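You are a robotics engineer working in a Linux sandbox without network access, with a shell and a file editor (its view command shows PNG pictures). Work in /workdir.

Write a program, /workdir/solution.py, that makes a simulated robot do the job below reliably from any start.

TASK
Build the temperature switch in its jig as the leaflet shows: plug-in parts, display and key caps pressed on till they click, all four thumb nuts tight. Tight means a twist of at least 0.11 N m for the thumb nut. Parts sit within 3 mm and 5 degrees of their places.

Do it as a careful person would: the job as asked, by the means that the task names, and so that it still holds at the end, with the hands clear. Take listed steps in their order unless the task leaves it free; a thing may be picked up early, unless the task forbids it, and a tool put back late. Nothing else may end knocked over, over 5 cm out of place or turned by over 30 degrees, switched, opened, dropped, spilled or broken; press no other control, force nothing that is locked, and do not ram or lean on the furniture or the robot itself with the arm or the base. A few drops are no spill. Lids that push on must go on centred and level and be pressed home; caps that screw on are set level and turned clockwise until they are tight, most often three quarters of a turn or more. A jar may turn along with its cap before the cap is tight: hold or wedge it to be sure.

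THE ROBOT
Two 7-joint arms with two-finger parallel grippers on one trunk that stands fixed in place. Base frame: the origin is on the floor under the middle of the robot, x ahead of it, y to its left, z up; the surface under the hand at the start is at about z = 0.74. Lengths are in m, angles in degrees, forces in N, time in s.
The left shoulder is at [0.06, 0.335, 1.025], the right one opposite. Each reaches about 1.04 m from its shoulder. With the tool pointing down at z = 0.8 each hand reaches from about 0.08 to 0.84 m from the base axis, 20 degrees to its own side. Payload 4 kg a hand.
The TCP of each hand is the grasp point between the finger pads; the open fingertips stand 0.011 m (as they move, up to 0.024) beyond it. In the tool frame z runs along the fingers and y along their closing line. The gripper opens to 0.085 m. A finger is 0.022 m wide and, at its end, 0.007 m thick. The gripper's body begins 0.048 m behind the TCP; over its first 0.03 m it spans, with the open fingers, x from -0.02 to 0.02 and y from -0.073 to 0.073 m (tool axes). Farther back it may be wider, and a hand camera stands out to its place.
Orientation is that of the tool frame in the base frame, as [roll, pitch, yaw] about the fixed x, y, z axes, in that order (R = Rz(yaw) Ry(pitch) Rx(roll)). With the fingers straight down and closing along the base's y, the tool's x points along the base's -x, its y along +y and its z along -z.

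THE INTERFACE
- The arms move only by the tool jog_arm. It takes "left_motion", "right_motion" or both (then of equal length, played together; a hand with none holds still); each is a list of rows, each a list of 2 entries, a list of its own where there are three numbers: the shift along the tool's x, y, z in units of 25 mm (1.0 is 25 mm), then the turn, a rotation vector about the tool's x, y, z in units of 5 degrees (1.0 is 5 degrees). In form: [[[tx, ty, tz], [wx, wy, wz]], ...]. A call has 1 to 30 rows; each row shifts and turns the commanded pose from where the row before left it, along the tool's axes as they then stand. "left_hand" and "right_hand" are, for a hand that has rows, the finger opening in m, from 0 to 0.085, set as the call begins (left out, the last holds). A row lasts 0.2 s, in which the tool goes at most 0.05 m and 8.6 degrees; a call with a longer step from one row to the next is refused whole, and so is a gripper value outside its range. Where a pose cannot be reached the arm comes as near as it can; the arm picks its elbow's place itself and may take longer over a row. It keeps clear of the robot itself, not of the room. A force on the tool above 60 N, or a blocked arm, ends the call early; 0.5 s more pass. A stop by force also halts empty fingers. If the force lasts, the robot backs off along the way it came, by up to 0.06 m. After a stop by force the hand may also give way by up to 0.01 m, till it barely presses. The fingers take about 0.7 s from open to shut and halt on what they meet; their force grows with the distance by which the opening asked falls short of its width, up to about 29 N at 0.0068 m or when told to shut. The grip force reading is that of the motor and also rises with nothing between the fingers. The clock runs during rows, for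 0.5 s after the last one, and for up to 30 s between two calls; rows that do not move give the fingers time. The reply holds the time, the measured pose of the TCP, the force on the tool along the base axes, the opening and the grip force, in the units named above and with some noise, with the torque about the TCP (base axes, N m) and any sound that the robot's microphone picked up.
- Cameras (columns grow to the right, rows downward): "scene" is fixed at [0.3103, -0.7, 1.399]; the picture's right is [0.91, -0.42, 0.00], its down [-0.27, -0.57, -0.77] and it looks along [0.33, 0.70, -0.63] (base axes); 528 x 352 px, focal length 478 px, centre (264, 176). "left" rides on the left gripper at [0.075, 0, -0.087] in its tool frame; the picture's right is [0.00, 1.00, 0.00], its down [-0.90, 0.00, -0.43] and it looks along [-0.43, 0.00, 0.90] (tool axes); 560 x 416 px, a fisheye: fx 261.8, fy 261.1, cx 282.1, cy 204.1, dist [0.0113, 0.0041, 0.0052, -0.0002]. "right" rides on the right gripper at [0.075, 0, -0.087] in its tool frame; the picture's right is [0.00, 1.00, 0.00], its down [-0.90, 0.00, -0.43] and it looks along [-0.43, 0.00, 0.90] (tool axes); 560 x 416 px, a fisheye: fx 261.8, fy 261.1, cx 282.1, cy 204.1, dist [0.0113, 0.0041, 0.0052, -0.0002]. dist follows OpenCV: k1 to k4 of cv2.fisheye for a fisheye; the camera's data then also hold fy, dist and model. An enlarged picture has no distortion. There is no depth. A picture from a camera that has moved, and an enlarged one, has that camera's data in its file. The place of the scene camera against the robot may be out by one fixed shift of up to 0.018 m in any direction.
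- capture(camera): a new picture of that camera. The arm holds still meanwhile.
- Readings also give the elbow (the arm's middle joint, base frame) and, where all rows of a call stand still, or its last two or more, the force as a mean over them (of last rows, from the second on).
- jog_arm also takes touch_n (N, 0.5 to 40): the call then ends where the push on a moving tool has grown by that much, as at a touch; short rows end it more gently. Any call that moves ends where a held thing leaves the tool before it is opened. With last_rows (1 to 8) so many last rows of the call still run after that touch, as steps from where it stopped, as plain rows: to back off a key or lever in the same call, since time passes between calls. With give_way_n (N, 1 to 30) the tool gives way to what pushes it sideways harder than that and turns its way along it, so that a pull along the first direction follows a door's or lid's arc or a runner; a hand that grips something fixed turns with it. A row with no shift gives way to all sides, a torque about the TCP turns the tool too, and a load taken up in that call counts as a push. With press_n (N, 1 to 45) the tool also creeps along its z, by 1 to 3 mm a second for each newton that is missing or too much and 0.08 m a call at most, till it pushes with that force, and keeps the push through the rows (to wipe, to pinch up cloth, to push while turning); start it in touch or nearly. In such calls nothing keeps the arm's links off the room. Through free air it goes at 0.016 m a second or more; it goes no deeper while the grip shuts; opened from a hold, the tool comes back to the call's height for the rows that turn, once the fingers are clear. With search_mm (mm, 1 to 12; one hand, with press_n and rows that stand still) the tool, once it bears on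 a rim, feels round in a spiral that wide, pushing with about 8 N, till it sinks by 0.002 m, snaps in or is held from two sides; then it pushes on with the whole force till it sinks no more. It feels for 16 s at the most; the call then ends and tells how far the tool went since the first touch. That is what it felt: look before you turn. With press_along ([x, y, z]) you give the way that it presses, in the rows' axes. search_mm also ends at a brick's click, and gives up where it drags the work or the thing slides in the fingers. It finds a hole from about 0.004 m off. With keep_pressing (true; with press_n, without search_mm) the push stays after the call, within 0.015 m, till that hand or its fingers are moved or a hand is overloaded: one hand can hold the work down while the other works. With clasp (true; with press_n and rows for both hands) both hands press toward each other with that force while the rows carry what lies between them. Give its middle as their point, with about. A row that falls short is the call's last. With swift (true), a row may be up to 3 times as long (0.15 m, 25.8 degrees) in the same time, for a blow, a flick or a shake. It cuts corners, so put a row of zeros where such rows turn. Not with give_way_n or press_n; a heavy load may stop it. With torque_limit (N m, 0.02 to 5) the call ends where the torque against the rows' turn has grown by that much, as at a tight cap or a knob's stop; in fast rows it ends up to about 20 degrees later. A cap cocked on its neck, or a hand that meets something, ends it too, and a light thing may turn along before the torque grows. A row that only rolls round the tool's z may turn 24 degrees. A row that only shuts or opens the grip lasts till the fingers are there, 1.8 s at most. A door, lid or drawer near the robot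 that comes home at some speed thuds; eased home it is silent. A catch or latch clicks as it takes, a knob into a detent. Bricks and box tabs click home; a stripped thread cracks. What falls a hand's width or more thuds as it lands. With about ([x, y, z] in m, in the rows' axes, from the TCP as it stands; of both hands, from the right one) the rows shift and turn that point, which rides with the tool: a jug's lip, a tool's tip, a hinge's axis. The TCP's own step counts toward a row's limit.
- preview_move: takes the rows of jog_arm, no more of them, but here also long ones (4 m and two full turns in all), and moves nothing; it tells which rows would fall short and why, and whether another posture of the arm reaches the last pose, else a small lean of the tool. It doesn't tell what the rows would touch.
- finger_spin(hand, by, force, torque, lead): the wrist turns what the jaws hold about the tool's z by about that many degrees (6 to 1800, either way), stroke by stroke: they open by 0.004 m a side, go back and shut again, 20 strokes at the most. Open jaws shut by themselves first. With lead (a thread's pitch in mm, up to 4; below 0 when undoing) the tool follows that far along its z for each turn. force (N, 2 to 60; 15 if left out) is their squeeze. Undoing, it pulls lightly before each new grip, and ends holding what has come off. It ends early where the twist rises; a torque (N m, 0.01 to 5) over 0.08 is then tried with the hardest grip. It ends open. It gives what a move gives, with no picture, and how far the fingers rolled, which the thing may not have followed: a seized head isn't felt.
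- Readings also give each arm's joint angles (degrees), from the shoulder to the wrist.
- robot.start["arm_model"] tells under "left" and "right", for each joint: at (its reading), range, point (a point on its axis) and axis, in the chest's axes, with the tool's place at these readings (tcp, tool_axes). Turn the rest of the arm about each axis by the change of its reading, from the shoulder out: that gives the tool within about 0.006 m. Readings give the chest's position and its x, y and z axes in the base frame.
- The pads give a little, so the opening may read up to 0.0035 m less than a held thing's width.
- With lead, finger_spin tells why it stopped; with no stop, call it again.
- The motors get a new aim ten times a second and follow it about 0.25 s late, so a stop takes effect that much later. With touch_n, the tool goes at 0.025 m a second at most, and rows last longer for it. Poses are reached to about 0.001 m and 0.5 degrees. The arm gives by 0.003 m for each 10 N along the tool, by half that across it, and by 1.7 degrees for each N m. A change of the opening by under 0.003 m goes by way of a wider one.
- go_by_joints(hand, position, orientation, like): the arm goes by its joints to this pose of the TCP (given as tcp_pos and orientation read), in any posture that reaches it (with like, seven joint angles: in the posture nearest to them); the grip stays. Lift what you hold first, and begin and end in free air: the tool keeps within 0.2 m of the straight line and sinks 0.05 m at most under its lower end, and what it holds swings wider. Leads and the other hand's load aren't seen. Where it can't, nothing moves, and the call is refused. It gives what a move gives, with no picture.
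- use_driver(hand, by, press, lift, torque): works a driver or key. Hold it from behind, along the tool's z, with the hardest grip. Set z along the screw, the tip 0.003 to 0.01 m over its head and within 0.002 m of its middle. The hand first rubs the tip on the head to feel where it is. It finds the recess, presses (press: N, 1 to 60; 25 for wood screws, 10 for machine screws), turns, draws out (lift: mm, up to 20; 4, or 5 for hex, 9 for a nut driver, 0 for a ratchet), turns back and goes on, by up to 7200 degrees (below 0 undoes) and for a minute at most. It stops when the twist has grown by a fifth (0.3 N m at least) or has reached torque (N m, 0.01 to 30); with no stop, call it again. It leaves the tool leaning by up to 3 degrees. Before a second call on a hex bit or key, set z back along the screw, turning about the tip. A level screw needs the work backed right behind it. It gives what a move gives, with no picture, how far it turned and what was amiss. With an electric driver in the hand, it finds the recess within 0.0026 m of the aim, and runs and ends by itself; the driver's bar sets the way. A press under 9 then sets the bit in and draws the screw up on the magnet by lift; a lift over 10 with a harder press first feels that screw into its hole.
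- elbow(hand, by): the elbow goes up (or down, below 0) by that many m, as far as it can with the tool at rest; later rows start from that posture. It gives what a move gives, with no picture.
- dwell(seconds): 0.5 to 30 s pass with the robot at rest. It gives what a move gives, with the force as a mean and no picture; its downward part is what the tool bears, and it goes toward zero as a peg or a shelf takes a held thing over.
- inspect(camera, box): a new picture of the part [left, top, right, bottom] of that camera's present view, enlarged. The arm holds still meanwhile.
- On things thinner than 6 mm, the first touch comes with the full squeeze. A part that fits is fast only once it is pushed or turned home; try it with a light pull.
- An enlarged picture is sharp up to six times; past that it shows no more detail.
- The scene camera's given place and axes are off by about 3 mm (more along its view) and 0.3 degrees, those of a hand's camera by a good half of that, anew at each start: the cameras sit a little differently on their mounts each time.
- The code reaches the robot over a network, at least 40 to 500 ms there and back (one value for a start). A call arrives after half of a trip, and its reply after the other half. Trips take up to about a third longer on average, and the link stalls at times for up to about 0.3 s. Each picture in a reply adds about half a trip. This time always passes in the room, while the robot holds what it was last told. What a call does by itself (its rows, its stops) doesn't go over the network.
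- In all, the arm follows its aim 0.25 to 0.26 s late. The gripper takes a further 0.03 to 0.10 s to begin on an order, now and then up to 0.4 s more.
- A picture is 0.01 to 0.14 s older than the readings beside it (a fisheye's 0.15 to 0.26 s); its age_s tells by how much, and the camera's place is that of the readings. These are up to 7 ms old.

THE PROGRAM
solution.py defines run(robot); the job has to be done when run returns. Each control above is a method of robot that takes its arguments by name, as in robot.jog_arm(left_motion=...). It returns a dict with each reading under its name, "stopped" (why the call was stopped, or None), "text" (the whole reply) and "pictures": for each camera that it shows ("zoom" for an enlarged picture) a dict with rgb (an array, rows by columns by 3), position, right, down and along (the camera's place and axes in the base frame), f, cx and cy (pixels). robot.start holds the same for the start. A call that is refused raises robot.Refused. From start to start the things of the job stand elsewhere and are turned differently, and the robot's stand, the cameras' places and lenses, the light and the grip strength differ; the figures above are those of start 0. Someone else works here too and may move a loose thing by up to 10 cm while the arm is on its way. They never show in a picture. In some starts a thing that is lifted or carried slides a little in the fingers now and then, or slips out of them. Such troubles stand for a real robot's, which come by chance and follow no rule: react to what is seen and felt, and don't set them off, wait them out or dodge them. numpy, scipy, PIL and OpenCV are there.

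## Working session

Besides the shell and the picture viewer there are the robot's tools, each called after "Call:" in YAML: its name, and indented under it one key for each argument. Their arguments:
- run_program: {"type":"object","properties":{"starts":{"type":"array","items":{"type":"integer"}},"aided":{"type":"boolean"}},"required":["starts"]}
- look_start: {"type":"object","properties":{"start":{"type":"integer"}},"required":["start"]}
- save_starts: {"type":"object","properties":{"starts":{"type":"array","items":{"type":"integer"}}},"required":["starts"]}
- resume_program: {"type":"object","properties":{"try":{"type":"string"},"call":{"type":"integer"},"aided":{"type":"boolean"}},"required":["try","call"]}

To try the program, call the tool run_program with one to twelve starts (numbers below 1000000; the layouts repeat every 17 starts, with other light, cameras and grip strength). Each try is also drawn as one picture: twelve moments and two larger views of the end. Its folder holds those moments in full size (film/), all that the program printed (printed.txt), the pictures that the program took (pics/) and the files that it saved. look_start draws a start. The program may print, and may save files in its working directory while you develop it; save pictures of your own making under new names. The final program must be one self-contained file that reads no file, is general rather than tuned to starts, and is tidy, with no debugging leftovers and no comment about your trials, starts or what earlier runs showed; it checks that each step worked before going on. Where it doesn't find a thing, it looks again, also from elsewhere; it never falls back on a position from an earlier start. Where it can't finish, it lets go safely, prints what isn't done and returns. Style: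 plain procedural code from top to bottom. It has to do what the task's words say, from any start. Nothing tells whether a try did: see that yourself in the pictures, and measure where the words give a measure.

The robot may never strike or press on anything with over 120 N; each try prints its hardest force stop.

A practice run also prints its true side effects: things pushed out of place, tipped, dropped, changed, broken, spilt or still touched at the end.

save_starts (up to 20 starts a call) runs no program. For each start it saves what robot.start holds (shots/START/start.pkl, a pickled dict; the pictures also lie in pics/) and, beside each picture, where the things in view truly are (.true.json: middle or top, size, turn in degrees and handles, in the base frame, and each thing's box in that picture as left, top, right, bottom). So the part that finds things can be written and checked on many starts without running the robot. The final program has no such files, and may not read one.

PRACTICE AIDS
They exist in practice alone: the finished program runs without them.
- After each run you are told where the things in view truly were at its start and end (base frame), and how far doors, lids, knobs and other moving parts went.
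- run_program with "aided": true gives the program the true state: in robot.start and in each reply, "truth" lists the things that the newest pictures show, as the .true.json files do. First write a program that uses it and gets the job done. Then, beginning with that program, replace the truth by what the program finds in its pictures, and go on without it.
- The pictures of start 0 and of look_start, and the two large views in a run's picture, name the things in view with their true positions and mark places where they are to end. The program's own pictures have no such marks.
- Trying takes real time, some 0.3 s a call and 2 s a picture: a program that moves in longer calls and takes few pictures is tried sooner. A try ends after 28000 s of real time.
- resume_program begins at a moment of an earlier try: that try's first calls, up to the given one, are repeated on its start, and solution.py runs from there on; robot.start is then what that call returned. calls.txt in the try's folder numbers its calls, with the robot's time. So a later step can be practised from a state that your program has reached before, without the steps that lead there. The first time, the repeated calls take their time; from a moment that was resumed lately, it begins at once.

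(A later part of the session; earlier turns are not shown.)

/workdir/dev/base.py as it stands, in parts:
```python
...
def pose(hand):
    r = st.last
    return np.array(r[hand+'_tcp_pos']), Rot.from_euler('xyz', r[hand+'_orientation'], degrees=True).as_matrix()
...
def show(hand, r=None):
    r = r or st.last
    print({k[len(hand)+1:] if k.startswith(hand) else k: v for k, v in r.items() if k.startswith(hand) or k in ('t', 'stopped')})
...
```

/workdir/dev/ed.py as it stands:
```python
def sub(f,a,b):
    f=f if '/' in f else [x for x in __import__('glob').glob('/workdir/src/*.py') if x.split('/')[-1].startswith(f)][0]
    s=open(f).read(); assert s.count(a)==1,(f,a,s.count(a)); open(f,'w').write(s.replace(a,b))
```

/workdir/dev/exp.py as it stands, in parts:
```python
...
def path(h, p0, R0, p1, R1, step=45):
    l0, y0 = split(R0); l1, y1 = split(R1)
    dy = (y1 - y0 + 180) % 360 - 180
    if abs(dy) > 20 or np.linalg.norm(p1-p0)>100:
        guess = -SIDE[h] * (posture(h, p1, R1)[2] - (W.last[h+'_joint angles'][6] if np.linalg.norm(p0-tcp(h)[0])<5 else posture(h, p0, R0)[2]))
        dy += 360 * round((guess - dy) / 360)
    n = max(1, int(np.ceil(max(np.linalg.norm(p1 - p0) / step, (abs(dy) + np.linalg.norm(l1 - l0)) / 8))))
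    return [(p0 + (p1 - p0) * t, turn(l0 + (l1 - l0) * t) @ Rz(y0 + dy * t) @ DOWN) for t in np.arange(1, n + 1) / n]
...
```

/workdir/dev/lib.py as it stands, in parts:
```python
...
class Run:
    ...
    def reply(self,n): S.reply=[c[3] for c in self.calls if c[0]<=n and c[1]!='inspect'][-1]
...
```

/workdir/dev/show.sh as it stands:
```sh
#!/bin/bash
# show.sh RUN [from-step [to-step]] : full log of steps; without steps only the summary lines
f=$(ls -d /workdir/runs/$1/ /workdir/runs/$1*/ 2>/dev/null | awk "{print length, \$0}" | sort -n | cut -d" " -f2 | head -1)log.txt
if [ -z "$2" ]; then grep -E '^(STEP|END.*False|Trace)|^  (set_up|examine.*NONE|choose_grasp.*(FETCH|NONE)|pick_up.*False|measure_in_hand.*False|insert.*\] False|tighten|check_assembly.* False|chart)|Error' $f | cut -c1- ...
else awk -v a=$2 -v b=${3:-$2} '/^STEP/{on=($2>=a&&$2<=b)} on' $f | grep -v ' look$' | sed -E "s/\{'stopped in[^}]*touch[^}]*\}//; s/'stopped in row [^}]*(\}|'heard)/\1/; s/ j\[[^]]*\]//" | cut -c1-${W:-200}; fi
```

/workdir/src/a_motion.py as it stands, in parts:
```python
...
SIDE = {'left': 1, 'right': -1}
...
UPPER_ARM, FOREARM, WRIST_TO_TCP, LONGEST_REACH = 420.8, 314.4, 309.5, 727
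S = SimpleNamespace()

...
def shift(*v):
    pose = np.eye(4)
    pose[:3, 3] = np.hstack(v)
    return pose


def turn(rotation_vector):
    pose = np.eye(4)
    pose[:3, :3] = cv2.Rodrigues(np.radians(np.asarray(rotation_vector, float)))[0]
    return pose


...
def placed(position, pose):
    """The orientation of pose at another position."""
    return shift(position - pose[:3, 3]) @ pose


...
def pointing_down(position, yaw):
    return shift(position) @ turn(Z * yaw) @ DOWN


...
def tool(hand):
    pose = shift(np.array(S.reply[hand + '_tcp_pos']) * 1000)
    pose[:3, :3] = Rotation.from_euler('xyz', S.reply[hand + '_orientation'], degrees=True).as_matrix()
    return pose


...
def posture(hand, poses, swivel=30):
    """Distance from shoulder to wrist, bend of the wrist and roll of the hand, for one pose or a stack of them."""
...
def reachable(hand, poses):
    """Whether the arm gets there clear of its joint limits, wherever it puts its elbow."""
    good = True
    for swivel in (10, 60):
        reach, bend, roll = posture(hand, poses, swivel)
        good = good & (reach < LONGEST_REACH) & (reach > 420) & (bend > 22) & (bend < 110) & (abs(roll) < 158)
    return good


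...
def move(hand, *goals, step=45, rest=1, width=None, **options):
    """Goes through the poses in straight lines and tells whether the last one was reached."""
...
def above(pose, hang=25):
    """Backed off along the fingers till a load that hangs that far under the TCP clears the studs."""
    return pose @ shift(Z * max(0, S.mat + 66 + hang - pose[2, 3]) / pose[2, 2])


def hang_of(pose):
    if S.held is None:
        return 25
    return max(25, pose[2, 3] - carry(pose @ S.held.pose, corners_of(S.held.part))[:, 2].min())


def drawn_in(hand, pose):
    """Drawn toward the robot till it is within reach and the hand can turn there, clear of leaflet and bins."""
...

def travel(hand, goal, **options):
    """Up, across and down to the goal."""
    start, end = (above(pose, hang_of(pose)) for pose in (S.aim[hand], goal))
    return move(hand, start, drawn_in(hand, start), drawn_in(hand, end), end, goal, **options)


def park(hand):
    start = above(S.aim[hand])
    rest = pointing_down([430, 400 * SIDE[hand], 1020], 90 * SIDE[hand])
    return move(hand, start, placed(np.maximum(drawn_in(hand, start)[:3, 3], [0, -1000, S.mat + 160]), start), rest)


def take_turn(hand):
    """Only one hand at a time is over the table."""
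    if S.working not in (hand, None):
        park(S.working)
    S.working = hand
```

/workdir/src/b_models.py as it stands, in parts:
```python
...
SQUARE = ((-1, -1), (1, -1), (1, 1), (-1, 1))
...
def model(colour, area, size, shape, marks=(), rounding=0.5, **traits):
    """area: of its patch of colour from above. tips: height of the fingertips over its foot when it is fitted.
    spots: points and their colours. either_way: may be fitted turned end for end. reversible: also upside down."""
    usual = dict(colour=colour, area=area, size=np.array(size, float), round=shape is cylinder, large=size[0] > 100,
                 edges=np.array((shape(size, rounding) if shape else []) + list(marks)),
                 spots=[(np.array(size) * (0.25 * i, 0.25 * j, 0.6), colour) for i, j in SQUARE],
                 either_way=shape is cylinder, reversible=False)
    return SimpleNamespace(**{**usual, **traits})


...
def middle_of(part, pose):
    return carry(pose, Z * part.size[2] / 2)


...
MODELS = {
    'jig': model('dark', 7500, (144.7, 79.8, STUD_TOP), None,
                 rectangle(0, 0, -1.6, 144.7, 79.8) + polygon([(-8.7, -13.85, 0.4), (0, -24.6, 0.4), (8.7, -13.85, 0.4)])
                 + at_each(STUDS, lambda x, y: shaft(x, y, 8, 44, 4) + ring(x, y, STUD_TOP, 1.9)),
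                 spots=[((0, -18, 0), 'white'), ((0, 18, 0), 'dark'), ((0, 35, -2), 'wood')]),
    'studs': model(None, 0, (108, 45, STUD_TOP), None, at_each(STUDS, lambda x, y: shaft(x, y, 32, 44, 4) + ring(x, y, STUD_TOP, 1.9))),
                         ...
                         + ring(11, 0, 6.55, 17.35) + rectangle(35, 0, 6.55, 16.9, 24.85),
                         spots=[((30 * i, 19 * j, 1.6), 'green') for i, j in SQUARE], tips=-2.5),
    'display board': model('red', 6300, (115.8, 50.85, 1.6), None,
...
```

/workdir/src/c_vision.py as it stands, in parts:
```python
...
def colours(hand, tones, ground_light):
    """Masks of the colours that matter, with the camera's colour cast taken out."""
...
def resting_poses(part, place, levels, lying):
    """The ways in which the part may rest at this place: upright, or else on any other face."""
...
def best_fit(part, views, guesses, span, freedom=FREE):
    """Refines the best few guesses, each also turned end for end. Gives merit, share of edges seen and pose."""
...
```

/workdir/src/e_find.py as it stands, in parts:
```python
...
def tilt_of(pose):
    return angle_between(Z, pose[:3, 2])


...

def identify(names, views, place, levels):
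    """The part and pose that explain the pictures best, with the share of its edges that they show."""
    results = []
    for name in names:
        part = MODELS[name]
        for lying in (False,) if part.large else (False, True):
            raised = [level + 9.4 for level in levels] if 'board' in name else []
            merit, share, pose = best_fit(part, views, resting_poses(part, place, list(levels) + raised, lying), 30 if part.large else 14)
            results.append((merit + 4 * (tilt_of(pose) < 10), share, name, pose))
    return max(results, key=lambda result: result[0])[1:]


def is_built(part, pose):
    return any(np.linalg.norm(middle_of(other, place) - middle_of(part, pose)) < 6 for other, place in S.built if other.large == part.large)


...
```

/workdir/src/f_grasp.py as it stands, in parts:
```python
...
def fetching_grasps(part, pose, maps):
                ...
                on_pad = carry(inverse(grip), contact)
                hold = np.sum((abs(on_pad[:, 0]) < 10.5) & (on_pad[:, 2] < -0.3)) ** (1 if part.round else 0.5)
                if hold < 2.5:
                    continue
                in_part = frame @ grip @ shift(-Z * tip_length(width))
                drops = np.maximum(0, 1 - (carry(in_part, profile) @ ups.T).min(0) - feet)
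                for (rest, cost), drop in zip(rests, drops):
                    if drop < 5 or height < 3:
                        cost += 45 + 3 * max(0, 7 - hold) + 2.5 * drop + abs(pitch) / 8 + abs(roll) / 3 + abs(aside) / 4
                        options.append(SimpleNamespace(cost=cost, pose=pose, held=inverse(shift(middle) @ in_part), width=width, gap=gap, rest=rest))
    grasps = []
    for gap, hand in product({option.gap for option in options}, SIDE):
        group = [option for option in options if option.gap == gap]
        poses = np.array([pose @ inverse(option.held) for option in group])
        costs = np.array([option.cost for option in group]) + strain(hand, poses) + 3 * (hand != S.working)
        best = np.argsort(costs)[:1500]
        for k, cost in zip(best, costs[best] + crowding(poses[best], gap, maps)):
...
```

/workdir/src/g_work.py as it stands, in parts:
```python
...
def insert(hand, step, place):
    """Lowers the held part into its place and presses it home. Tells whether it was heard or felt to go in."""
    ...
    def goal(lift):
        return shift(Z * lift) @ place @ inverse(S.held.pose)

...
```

```bash
cd /workdir; W=180 dev/show.sh 018_start5 18 18 | sed -E 's/ F\[[^]]*\]//' | head -62
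```

```text
STEP 18 nut call 277 t 588.6
    #278 t592 r r8 {'right_hand': 85.0} [539.4 -90.2 862. ] lean [ 0. -0.] yaw -89.9 w85.2  
    #280 t595 r r9 {'right_hand': 85.0} [437.8  -1.4 864.2] lean [ 0. -0.] yaw -89.9 w85.2  
  identify [0.8s] ['nut', 'yellow cap'] 2v at [469.   -5.2 759.8] -> nut 0.76 [459.34  -4.6  750.69] tilt 178.4 yaw -21.2
  examine [0.8s] nut -> nut [459.34  -4.6  750.69] tilt 178.4 yaw -21.2
  choose_grasp [1.1s] right cost 204.2 FETCH up [ 0.81 -0.47 -0.34] gap 24 [465.5   -3.27 766.57] lean [-2.7  8.6] yaw -171.2
    #282 t602 r r20 {'right_hand': 24.0} [469.3  -1.7 791. ] lean [-2.6  8.4] yaw -171.5 w23.5  
    #284 t605 r r8 {'touch_n': 4} [465.3  -3.6 766.7] lean [-2.7  8.5] yaw -171.5 w23.5  
    #285 t606 r r3 {'right_hand': 0.0} [465.3  -3.5 766.8] lean [-2.7  8.5] yaw -171.5 w14.6  
    #286 t608 r r4  [465.9  -2.8 773.8] lean [-2.6  8.4] yaw -171.5 w14.6  
  pick_up [0.0s] True share 0.74 [-3.62  0.   16.64] tilt 8.0 yaw 30.2
  choose_spot [0.4s] [542.46 224.7  772.62] lean [-16.  -59.9] yaw 165.0 rise 0.0
    #287 t614 r r24  [541.9 225.  784.4] lean [-15.9 -59.9] yaw 165.2 w13.9  
    #288 t617 r r13 {'touch_n': 2} [541.5 224.4 772.7] lean [-15.9 -59.9] yaw 165.2 w13.9  stopped in row 10 (right hand): TOUCH
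    #289 t618 r r2 {'right_hand': 21.9} [541.5 224.4 772.7] lean [-15.9 -59.9] yaw 165.2 w22.1  
    #290 t626 r r12  [417.  258.2 840.7] lean [-15.9 -59.9] yaw 165.2 w22.1  
    #291 t627 r r29  [415.8 258.8 853.8] lean [-15.9 -59.9] yaw 165.2 w22.1  
    #292 t630 l r13 {'left_hand': 85.0} [589.7 321.8 893.7] lean [ 0.3 -0.2] yaw 89.9 w85.3  
    #294 t633 l r12 {'left_hand': 85.0} [531.8 216.4 862.1] lean [-0.2 -0.1] yaw 90.0 w85.3  
  identify [0.4s] ['nut', 'yellow cap'] 2v at [559.06 219.75 759.81] -> nut 0.72 [564.86 218.41 756.91] tilt 90.1 yaw -106.0
    #296 t637 l r9 {'left_hand': 85.0} [498.3 314.2 862.9] lean [-0.2 -0.1] yaw 90.0 w85.3  
    #298 t639 l r11 {'left_hand': 85.0} [572.  261.2 863.7] lean [-0.1  0.1] yaw 90.0 w85.3  
  identify [0.9s] ['nut', 'yellow cap'] 4v at [559.06 219.75 759.81] -> nut 0.74 [551.4  222.17 756.84] tilt 90.1 yaw 74.4
  examine [1.4s] nut -> nut [551.4  222.17 756.84] tilt 90.1 yaw 74.4
  choose_grasp [0.2s] left cost 52.2 FETCH up [0.07 0.33 0.94] gap 24 [565.56 218.22 778.84] lean [2.2 7.8] yaw 164.4
    #300 t642 l r18 {'left_hand': 24.0} [572.5 255.2 859.6] lean [0.3 1.1] yaw 100.2 w24.6  
  pick_up [0.0s] False share 0.52 
    #301 t643 l r3  [572.1 257.6 869.9] lean [0.3 1.1] yaw 100.1 w24.6  
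    #302 t644 l r8 {'left_hand': 85.0} [582.1 266.6 868. ] lean [0.4 1. ] yaw 98.5 w85.1  
    #304 t647 l r8 {'left_hand': 85.0} [528.5 212.9 863.4] lean [-0.  -0.3] yaw 89.8 w85.1  
  identify [0.5s] ['nut', 'yellow cap'] 2v at [556.7  220.69 756.83] -> nut 0.86 [551.56 222.22 757.97] tilt 90.6 yaw 74.2
    #306 t650 l r9 {'left_hand': 85.0} [505.3 323.6 862.7] lean [-0.1  0.1] yaw 89.8 w85.1  
    #308 t652 l r11 {'left_hand': 85.0} [564.  276.6 862. ] lean [0.  0.1] yaw 89.8 w85.1  
  identify [0.9s] ['nut', 'yellow cap'] 4v at [556.7  220.69 756.83] -> nut 0.78 [551.47 222.3  757.16] tilt 90.5 yaw 74.3
  examine [1.5s] nut -> nut [551.47 222.3  757.16] tilt 90.5 yaw 74.3
  choose_grasp [0.2s] left cost 65.6 FETCH up [-0.03  0.34  0.94] gap 24 [571.6  216.63 779.13] lean [2.3 8.2] yaw 164.3
    #310 t656 l r18 {'left_hand': 24.0} [569.  263.5 857.6] lean [0.6 1.7] yaw 105.1 w24.5  
  pick_up [0.0s] False share 0.49 
    #311 t657 l r3  [568.7 264.8 869.8] lean [0.6 1.6] yaw 105.0 w24.5  
    #312 t658 l r9 {'left_hand': 85.0} [579.9 271.5 868. ] lean [0.4 1.4] yaw 102.2 w85.0  
    #314 t661 l r8 {'left_hand': 85.0} [526.9 216.3 861.3] lean [ 0.1 -0.3] yaw 90.2 w85.0  
  identify [0.5s] ['nut', 'yellow cap'] 2v at [556.77 220.81 757.11] -> nut 0.86 [551.46 222.14 757.49] tilt 90.7 yaw 74.4
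    #316 t664 l r9 {'left_hand': 85.0} [511.4 301.  861.3] lean [ 0.  -0.3] yaw 90.3 w85.0  
    #318 t666 l r10 {'left_hand': 85.0} [580.9 251.2 861.9] lean [-0.2  0.3] yaw 89.7 w85.0  
  identify [0.9s] ['nut', 'yellow cap'] 4v at [556.77 220.81 757.11] -> nut 0.79 [551.5  222.22 757.23] tilt 90.5 yaw 74.4
  examine [1.4s] nut -> nut [551.5  222.22 757.23] tilt 90.5 yaw 74.4
  choose_grasp [0.2s] left cost 68.0 FETCH up [-0.    0.34  0.94] gap 24 [563.65 218.83 780.  ] lean [ 6.6 23.6] yaw 164.4
    #320 t668 l r20 {'left_hand': 24.0} [581.  251.  861.9] lean [-0.3  0.2] yaw 89.8 w24.4  
  pick_up [0.0s] False share 0.49 
    #321 t670 l r3  [579.9 251.  874.9] lean [-0.3  0.2] yaw 89.7 w24.4  
    #322 t671 l r8 {'left_hand': 85.0} [587.5 259.6 872.8] lean [-0.2  0.2] yaw 90.2 w85.1  
    #324 t674 l r8 {'left_hand': 85.0} [527.7 214.6 862.2] lean [-0.  -0.1] yaw 89.9 w85.1  
  identify [0.5s] ['nut', 'yellow cap'] 2v at [556.8  220.74 757.18] -> nut 0.88 [551.36 222.26 757.75] tilt 90.8 yaw 74.3
    #326 t677 l r9 {'left_hand': 85.0} [508.4 324.3 863. ] lean [-0.  -0.1] yaw 89.9 w85.1  
    #328 t679 l r11 {'left_hand': 85.0} [562.1 276.2 864.2] lean [0. 0.] yaw 89.9 w85.1  
  identify [0.9s] ['nut', 'yellow cap'] 4v at [556.8  220.74 757.18] -> nut 0.76 [551.39 222.2  757.78] tilt 90.3 yaw 74.5
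  examine [1.5s] nut -> nut [551.39 222.2  757.78] tilt 90.3 yaw 74.5
  choose_grasp [0.2s] left cost 82.2 FETCH up [0.   0.34 0.94] gap 24 [565.19 218.36 776.8 ] lean [2.2 8. ] yaw 164.5
    #330 t682 l r18 {'left_hand': 24.0} [566.5 261.3 859.4] lean [0.6 1.9] yaw 109.0 w23.8  
  pick_up [0.0s] False share 0.55 
    #331 t684 l r3  [567.2 261.1 871.8] lean [0.6 1.8] yaw 108.9 w23.8  
    #332 t685 l r9 {'left_hand': 85.0} [578.2 270.6 870.3] lean [0.8 1.8] yaw 105.5 w84.8  
```

```bash
cd /workdir; W=180 dev/show.sh 018_start6 1 1 | head -22;  W=180 dev/show.sh 018_start5 15 15 | grep -v '^    #' | grep -v chart
```

```text
STEP 1 connector call 51 t 117.0
    #52 t121 l r11 {'left_hand': 85.0} [732.2 136.4 861.3] lean [-0.1  0.1] yaw 89.9 F[-0.1, 1.0, -0.7] w85.2  
    #54 t124 l r9 {'left_hand': 85.0} [692.8  26.9 863.4] lean [ 0. -0.] yaw 90.0 F[0.0, -0.2, 0.4] w85.2  
  identify [1.9s] ['connector', 'green cap'] 2v at [792.88  51.67 759.7 ] -> connector 0.78 [793.75  51.65 751.34] tilt 3.2 yaw 42.2
  examine [1.9s] connector -> connector [793.69  51.71 750.7 ] tilt 0.0 yaw 42.6 TRUE [('output connector', [-0.7, -0.7, 0.4], -138.0, 0)]
  choose_grasp [0.4s] left cost 50.2 FETCH up [0. 0. 1.] gap 21 [784.7   61.48 781.09] lean [-17.7 -16.3] yaw 132.6
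    #56 t132 l r20 {'left_hand': 20.8} [778.1  67.8 803.4] lean [-17.5 -16.1] yaw 132.6 F[1.3, 0.1, -1.0] w21.1  
    #58 t135 l r8 {'touch_n': 4} [785.1  61.9 782.3] lean [-17.5 -16.1] yaw 132.6 F[-0.3, -0.3, 0.2] w21.1  
    #59 t137 l r3  [784.2  61.5 782.9] lean [-17.6 -16.2] yaw 132.6 F[-0.1, 0.0, 0.6] w21.1  
    #60 t138 l r3 {'left_hand': 0.0} [784.2  61.6 781.9] lean [-17.7 -16. ] yaw 132.1 F[0.9, 0.7, 0.2] w11.9  
    #61 t140 l r4  [784.5  60.9 789. ] lean [-17.7 -16. ] yaw 132.1 F[0.0, -0.4, 0.5] w11.9  
  pick_up [0.0s] True share 0.88 [-0.53 -0.   34.92] tilt 156.0 yaw -90.0
  choose_spot [0.4s] [ 546.86 -148.12  782.82] lean [-20.8  12. ] yaw 60.0 rise 0.0
    #62 t143 l r27  [745.2  82.6 848.2] lean [-17.7 -16. ] yaw 132.1 F[-0.3, -0.4, -0.4] w0.0  stopped in row 8 (left hand): the held thing left the tool
    #63 t144 l r2 {'left_hand': 8.0} [746.2  82.3 849.4] lean [-17.8 -16.2] yaw 132.1 F[0.6, -0.2, 0.1] w8.1  
    #64 t146 l r3  [743.1  85.6 860.1] lean [-17.8 -16.2] yaw 132.1 F[0.2, -0.6, 0.3] w8.1  
    #65 t150 l r17 {'left_hand': 85.0} [735.1 156.4 863.9] lean [-0.  0.] yaw 90.0 F[0.5, 0.1, 0.1] w85.1  
    #67 t153 l r9 {'left_hand': 85.0} [705.4  46.9 863.6] lean [ 0.  -0.1] yaw 90.0 F[-0.4, -0.2, -0.8] w85.1  
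  identify [0.9s] ['connector', 'green cap'] 2v at [754.37  72.45 770.7 ] -> connector 0.00 [754.37  72.45 750.7 ] tilt 0.0 yaw 0.0
  examine [0.9s] connector -> NONE
    #69 t157 l r10 {'left_hand': 85.0} [ 649.9  146.1 1008.5] lean [-0.  0.] yaw 90.0 F[0.6, 0.8, 0.5] w85.1  
    #72 t161 l r11 {'left_hand': 85.0} [ 647.8  373.5 1009.5] lean [ 0.  -0.1] yaw 90.0 F[0.2, 0.4, -0.1] w85.1  
STEP 15 cover call 161 t 354.2
  identify [1.5s] ['jig', 'cover'] 2v at [829.28 258.87 759.8 ] -> cover 0.37 [819.65 259.39 747.74] tilt 8.0 yaw -82.7
  identify [3.0s] ['jig', 'cover'] 4v at [829.28 258.87 759.8 ] -> cover 0.33 [820.37 259.15 748.36] tilt 6.8 yaw -84.0
  examine [4.6s] cover -> NONE
  identify [1.5s] ['jig', 'cover'] 2v at [829.91 259.   759.8 ] -> cover 0.37 [819.98 259.48 747.52] tilt 7.8 yaw -82.6
  identify [3.0s] ['jig', 'cover'] 4v at [829.91 259.   759.8 ] -> cover 0.33 [820.32 259.43 747.86] tilt 6.6 yaw -84.0
  examine [4.6s] cover -> NONE
  identify [7.6s] ['jig', 'cover'] 2v at [ 571.41 -127.76  762.8 ] -> jig 0.23 [ 588.78 -100.87  752.2 ] tilt 2.6 yaw 91.8
  examine [7.6s] cover -> NONE
  identify [1.5s] ['jig', 'cover'] 2v at [830.84 265.51 759.8 ] -> cover 0.35 [827.3  261.33 739.49] tilt 3.1 yaw -82.3
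  identify [3.0s] ['jig', 'cover'] 4v at [830.84 265.51 759.8 ] -> cover 0.34 [819.71 259.04 748.53] tilt 7.9 yaw -83.2
  examine [4.6s] cover -> NONE
  identify [0.8s] ['jig', 'cover'] 2v at [636.56 450.45 759.8 ] -> jig 0.00 [636.56 450.45 739.8 ] tilt 0.0 yaw 0.0
  examine [0.8s] cover -> NONE
  identify [0.8s] ['jig', 'cover'] 2v at [636.41 -20.76 762.8 ] -> jig 0.00 [636.41 -20.76 750.8 ] tilt 0.0 yaw 0.0
  examine [0.8s] cover -> NONE
  identify [1.6s] ['jig', 'cover'] 2v at [829.05 261.46 759.8 ] -> cover 0.77 [820.14 260.86 745.78] tilt 10.4 yaw -81.7
  examine [1.7s] cover -> cover [820.14 260.86 745.78] tilt 10.4 yaw -81.7 TRUE [('case cover', [-0.8, -0.1, 0.0], -82.0, 11)]
  choose_grasp [0.1s] left cost 53.9 FETCH up [0. 0. 1.] gap 83 [819.19 260.1  784.15] lean [  3.  -14.3] yaw 98.2
  pick_up [0.1s] True share 0.73 [ 0.41  8.7  36.99] tilt 155.0 yaw 0.0
  measure_in_hand [1.1s] True [ 0.65 10.79 37.01] tilt 154.3 yaw 0.3 agree 0.73 TRUE [('case cover', [-0.6, 0.6, -0.0], -82.0, 11)]
  choose_spot [0.4s] [393.67 -99.51 777.84] lean [  0.4 -25.7] yaw 90.4 rise 0.0
  identify [0.9s] ['jig', 'cover'] 2v at [400.4  -99.59 760.88] -> cover 0.82 [400.67 -99.21 739.56] tilt 0.1 yaw -90.1
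  examine [1.0s] cover -> cover [400.65 -99.23 739.8 ] tilt 0.0 yaw -90.1 TRUE [('case cover', [-0.6, 0.2, -0.3], -90.0, 0)]
  choose_grasp [0.0s] left cost 3.5 direct gap 67 [400.65 -99.23 782.59] lean [-0. -0.] yaw 89.9
END 15 cover True
```

```bash
cd /workdir; python3 - <<'E'
import sys; sys.path.insert(0,'dev')
from ed import sub
sub('a_','''    """Whether the arm gets there clear of its joint limits, wherever it puts its elbow."""
    good = True
''','''    """Whether the arm gets there clear of its joint limits, the trunk and the other hand, wherever it puts its elbow."""
    x, y, _ = np.moveaxis(poses[..., :3, 3] - WRIST_TO_TCP * poses[..., :3, 2], -1, 0)
    good = (x > 290) & (SIDE[hand] * y > -260) & (np.hypot(x - PARKED[0], SIDE[hand] * y + PARKED[1]) > 230)
''')
sub('a_',"S = SimpleNamespace()","PARKED = np.array([430, 400, 1020])\nS = SimpleNamespace()")
sub('a_','''    """Backed off along the fingers till a load that hangs that far under the TCP clears the studs."""
    return pose @ shift(Z * max(0, S.mat + 66 + hang - pose[2, 3]) / pose[2, 2])
''','''    """Backed off steeply till a load that hangs that far under the TCP clears the studs."""
    aside = -pose[:2, 2] / max(-pose[2, 2], 2 * np.linalg.norm(pose[:2, 2]))
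    return shift(np.array([*aside, 1]) * max(0, S.mat + 66 + hang - pose[2, 3])) @ pose
''')
s=open('src/a_motion.py').read()
i=s.index('def travel'); j=s.index('def take_turn')
s=s[:i]+'''def park(hand):
    """Takes the hand out of the way, by the arm's joints if straight lines don't get it there."""
    start = above(S.aim[hand])
    high = placed(np.maximum(drawn_in(hand, start)[:3, 3], [0, -1000, S.mat + 170]), start)
    rest = pointing_down(PARKED * [1, SIDE[hand], 1], 90 * SIDE[hand])
    if move(hand, start, high, rest) or S.reply['stopped'] and move(hand, above(S.aim[hand]), high, rest):
        return
    try:
        S.reply = S.robot.go_by_joints(hand=hand, position=(rest[:3, 3] / 1000).tolist(), like=S.robot.start[hand + '_joint angles'],
                                       orientation=Rotation.from_matrix(rest[:3, :3]).as_euler('xyz', degrees=True).tolist())
    except S.robot.Refused:
        print('The', hand, 'arm cannot get out of the way.')
    S.aim[hand] = tool(hand)


def travel(hand, goal, **options):
    """Up, across and down to the goal. An arm that falls short tries once more from its resting posture."""
    for again in (False, True):
        if again:
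            park(hand)
        start, end = (above(pose, hang_of(pose)) for pose in (S.aim[hand], goal))
        arrived = move(hand, start, drawn_in(hand, start), drawn_in(hand, end), end, goal, **options)
        if arrived or S.reply['stopped']:
            break
    return arrived


'''+s[j:]
open('src/a_motion.py','w').write(s)
sub('f_',"cost += 45 + 3 * max(0, 7 - hold) + 2.5 * drop","cost += 45 + 3 * max(0, 7 - hold) + 0.6 * max(0, 13 - hold) + 2.5 * drop")
sub('b_',"either_way=shape is cylinder, reversible=False)","either_way=shape is cylinder, reversible=False, raised=(0,))")
sub('b_','''spots: points and their colours. either_way: may be fitted turned end for end. reversible: also upside down."""''','''spots: points and their colours. either_way: may be fitted turned end for end. reversible: also upside down.
    raised: heights over the ground at which to look for its foot."""''')
sub('b_',"((0, 35, -2), 'wood')]),","((0, 35, -2), 'wood')], raised=(3, 6, 9)),")
sub('b_',"for i, j in SQUARE], tips=-2.5),","for i, j in SQUARE], tips=-2.5, raised=(0, 9, 12)),")
sub('b_',"                           tips=-2.5),","                           tips=-2.5, raised=(0, 9, 12)),")
s=open('src/e_find.py').read()
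i=s.index('def identify'); j=s.index('def is_built')
s=s[:i]+'''def askew(part, pose):
    """Poses round this one, for a part that leans on something."""
    angles = np.array([0, -1, 1, -2, 2]) * (5 if part.large else 13)
    middle = middle_of(part, pose)
    return [shift(middle + Z * rise) @ turn([a, b, c]) @ shift(-middle) @ pose
            for a, b, c, rise in product(angles, angles, angles[:3] / 2, (0, -4, 4))]


def identify(names, views, place, levels):
    """The part and pose that explain the pictures best, with the share of its edges that they show."""
    results = []
    for name in names:
        part = MODELS[name]
        for lying in (False,) if part.large else (False, True):
            guesses = resting_poses(part, place, np.add.outer(levels, part.raised).ravel(), lying)
            best = best_fit(part, views, guesses, 30 if part.large else 14)
            for _ in range(2):
                if 0.3 < best[1] < 0.62:
                    best = max(best, best_fit(part, views, askew(part, best[2]), 8), key=lambda result: result[0])
            results.append((best[0] + 4 * (tilt_of(best[2]) < 10), best[1], name, best[2]))
    return max(results, key=lambda result: result[0])[1:]


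'''+s[j:]
open('src/e_find.py','w').write(s)
E
grep -h "examine.*board ->" runs/01[78]*/log.txt | cut -c1-150 | head -20
```

```text
  examine [0.6s] power board -> power board [580.44 230.38 758.62] tilt 0.0 yaw -90.0 TRUE [('power board', [-0.4, -0.4, 3.6], -90.0, 0)]
  examine [0.5s] display board -> display board [664.31 230.42 758.75] tilt 0.0 yaw -90.1 TRUE [('display board', [-0.3, -0.4, 5.5], -90.0, 0)]
  examine [0.6s] power board -> power board [580.19  79.41 758.5 ] tilt 0.0 yaw -90.1 TRUE [('power board', [-0.2, 0.6, 3.7], -90.0, 0)]
  examine [0.6s] display board -> display board [664.13  79.61 758.75] tilt 0.0 yaw -90.1 TRUE [('display board', [-0.1, 0.4, 5.4], -90.0, 0)]
  examine [0.6s] power board -> power board [580.45 179.57 758.8 ] tilt 0.0 yaw -90.0 TRUE [('power board', [-0.5, 0.4, 3.4], -90.0, 0)]
  examine [0.6s] display board -> display board [664.2  179.43 758.72] tilt 0.0 yaw -90.0 TRUE [('display board', [-0.2, 0.6, 5.5], -90.0, 0)]
  examine [0.7s] power board -> power board [579.91 130.03 758.69] tilt 0.0 yaw -90.0 TRUE [('power board', [0.1, -0.0, 3.5], -90.0, 0)]
  examine [0.5s] display board -> display board [663.76 129.93 758.85] tilt 0.0 yaw -90.0 TRUE [('display board', [0.2, 0.1, 5.3], -90.0, 0)]
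  examine [0.6s] power board -> power board [579.84 130.21 760.  ] tilt 0.0 yaw -89.9 TRUE [('power board', [0.2, -0.2, 2.2], -90.0, 0)]
  examine [0.6s] display board -> display board [663.94 130.4  759.73] tilt 0.0 yaw -89.9 TRUE [('display board', [0.1, -0.4, 4.5], -90.0, 0)]
  examine [0.6s] power board -> power board [580.19 230.06 760.04] tilt 0.0 yaw -90.0 TRUE [('power board', [-0.2, -0.1, 2.2], -90.0, 0)]
  examine [0.6s] display board -> display board [664.37 229.99 760.  ] tilt 0.0 yaw -90.0 TRUE [('display board', [-0.4, 0.0, 4.2], -90.0, 0)]
  examine [0.6s] power board -> power board [580.26  80.37 759.89] tilt 0.0 yaw -90.1 TRUE [('power board', [-0.3, -0.4, 2.3], -90.0, 0)]
  examine [0.6s] display board -> display board [664.15  80.48 760.12] tilt 0.0 yaw -90.0 TRUE [('display board', [-0.2, -0.5, 4.1], -90.0, 0)]
  examine [0.6s] power board -> power board [580.35 230.34 760.04] tilt 0.0 yaw -90.0 TRUE [('power board', [-0.3, -0.3, 2.2], -90.0, 0)]
  examine [0.6s] display board -> display board [664.07 230.53 759.75] tilt 0.0 yaw -90.0 TRUE [('display board', [-0.1, -0.5, 4.4], -90.0, 0)]
```

```bash
cd /workdir; ls; wc -l src/*.py
```

```text
dev
pics
runs
shots
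solution.py
src
start0
  228 src/a_motion.py
  146 src/b_models.py
  231 src/c_vision.py
  156 src/d_survey.py
  164 src/e_find.py
  187 src/f_grasp.py
  245 src/g_work.py
 1357 total
```

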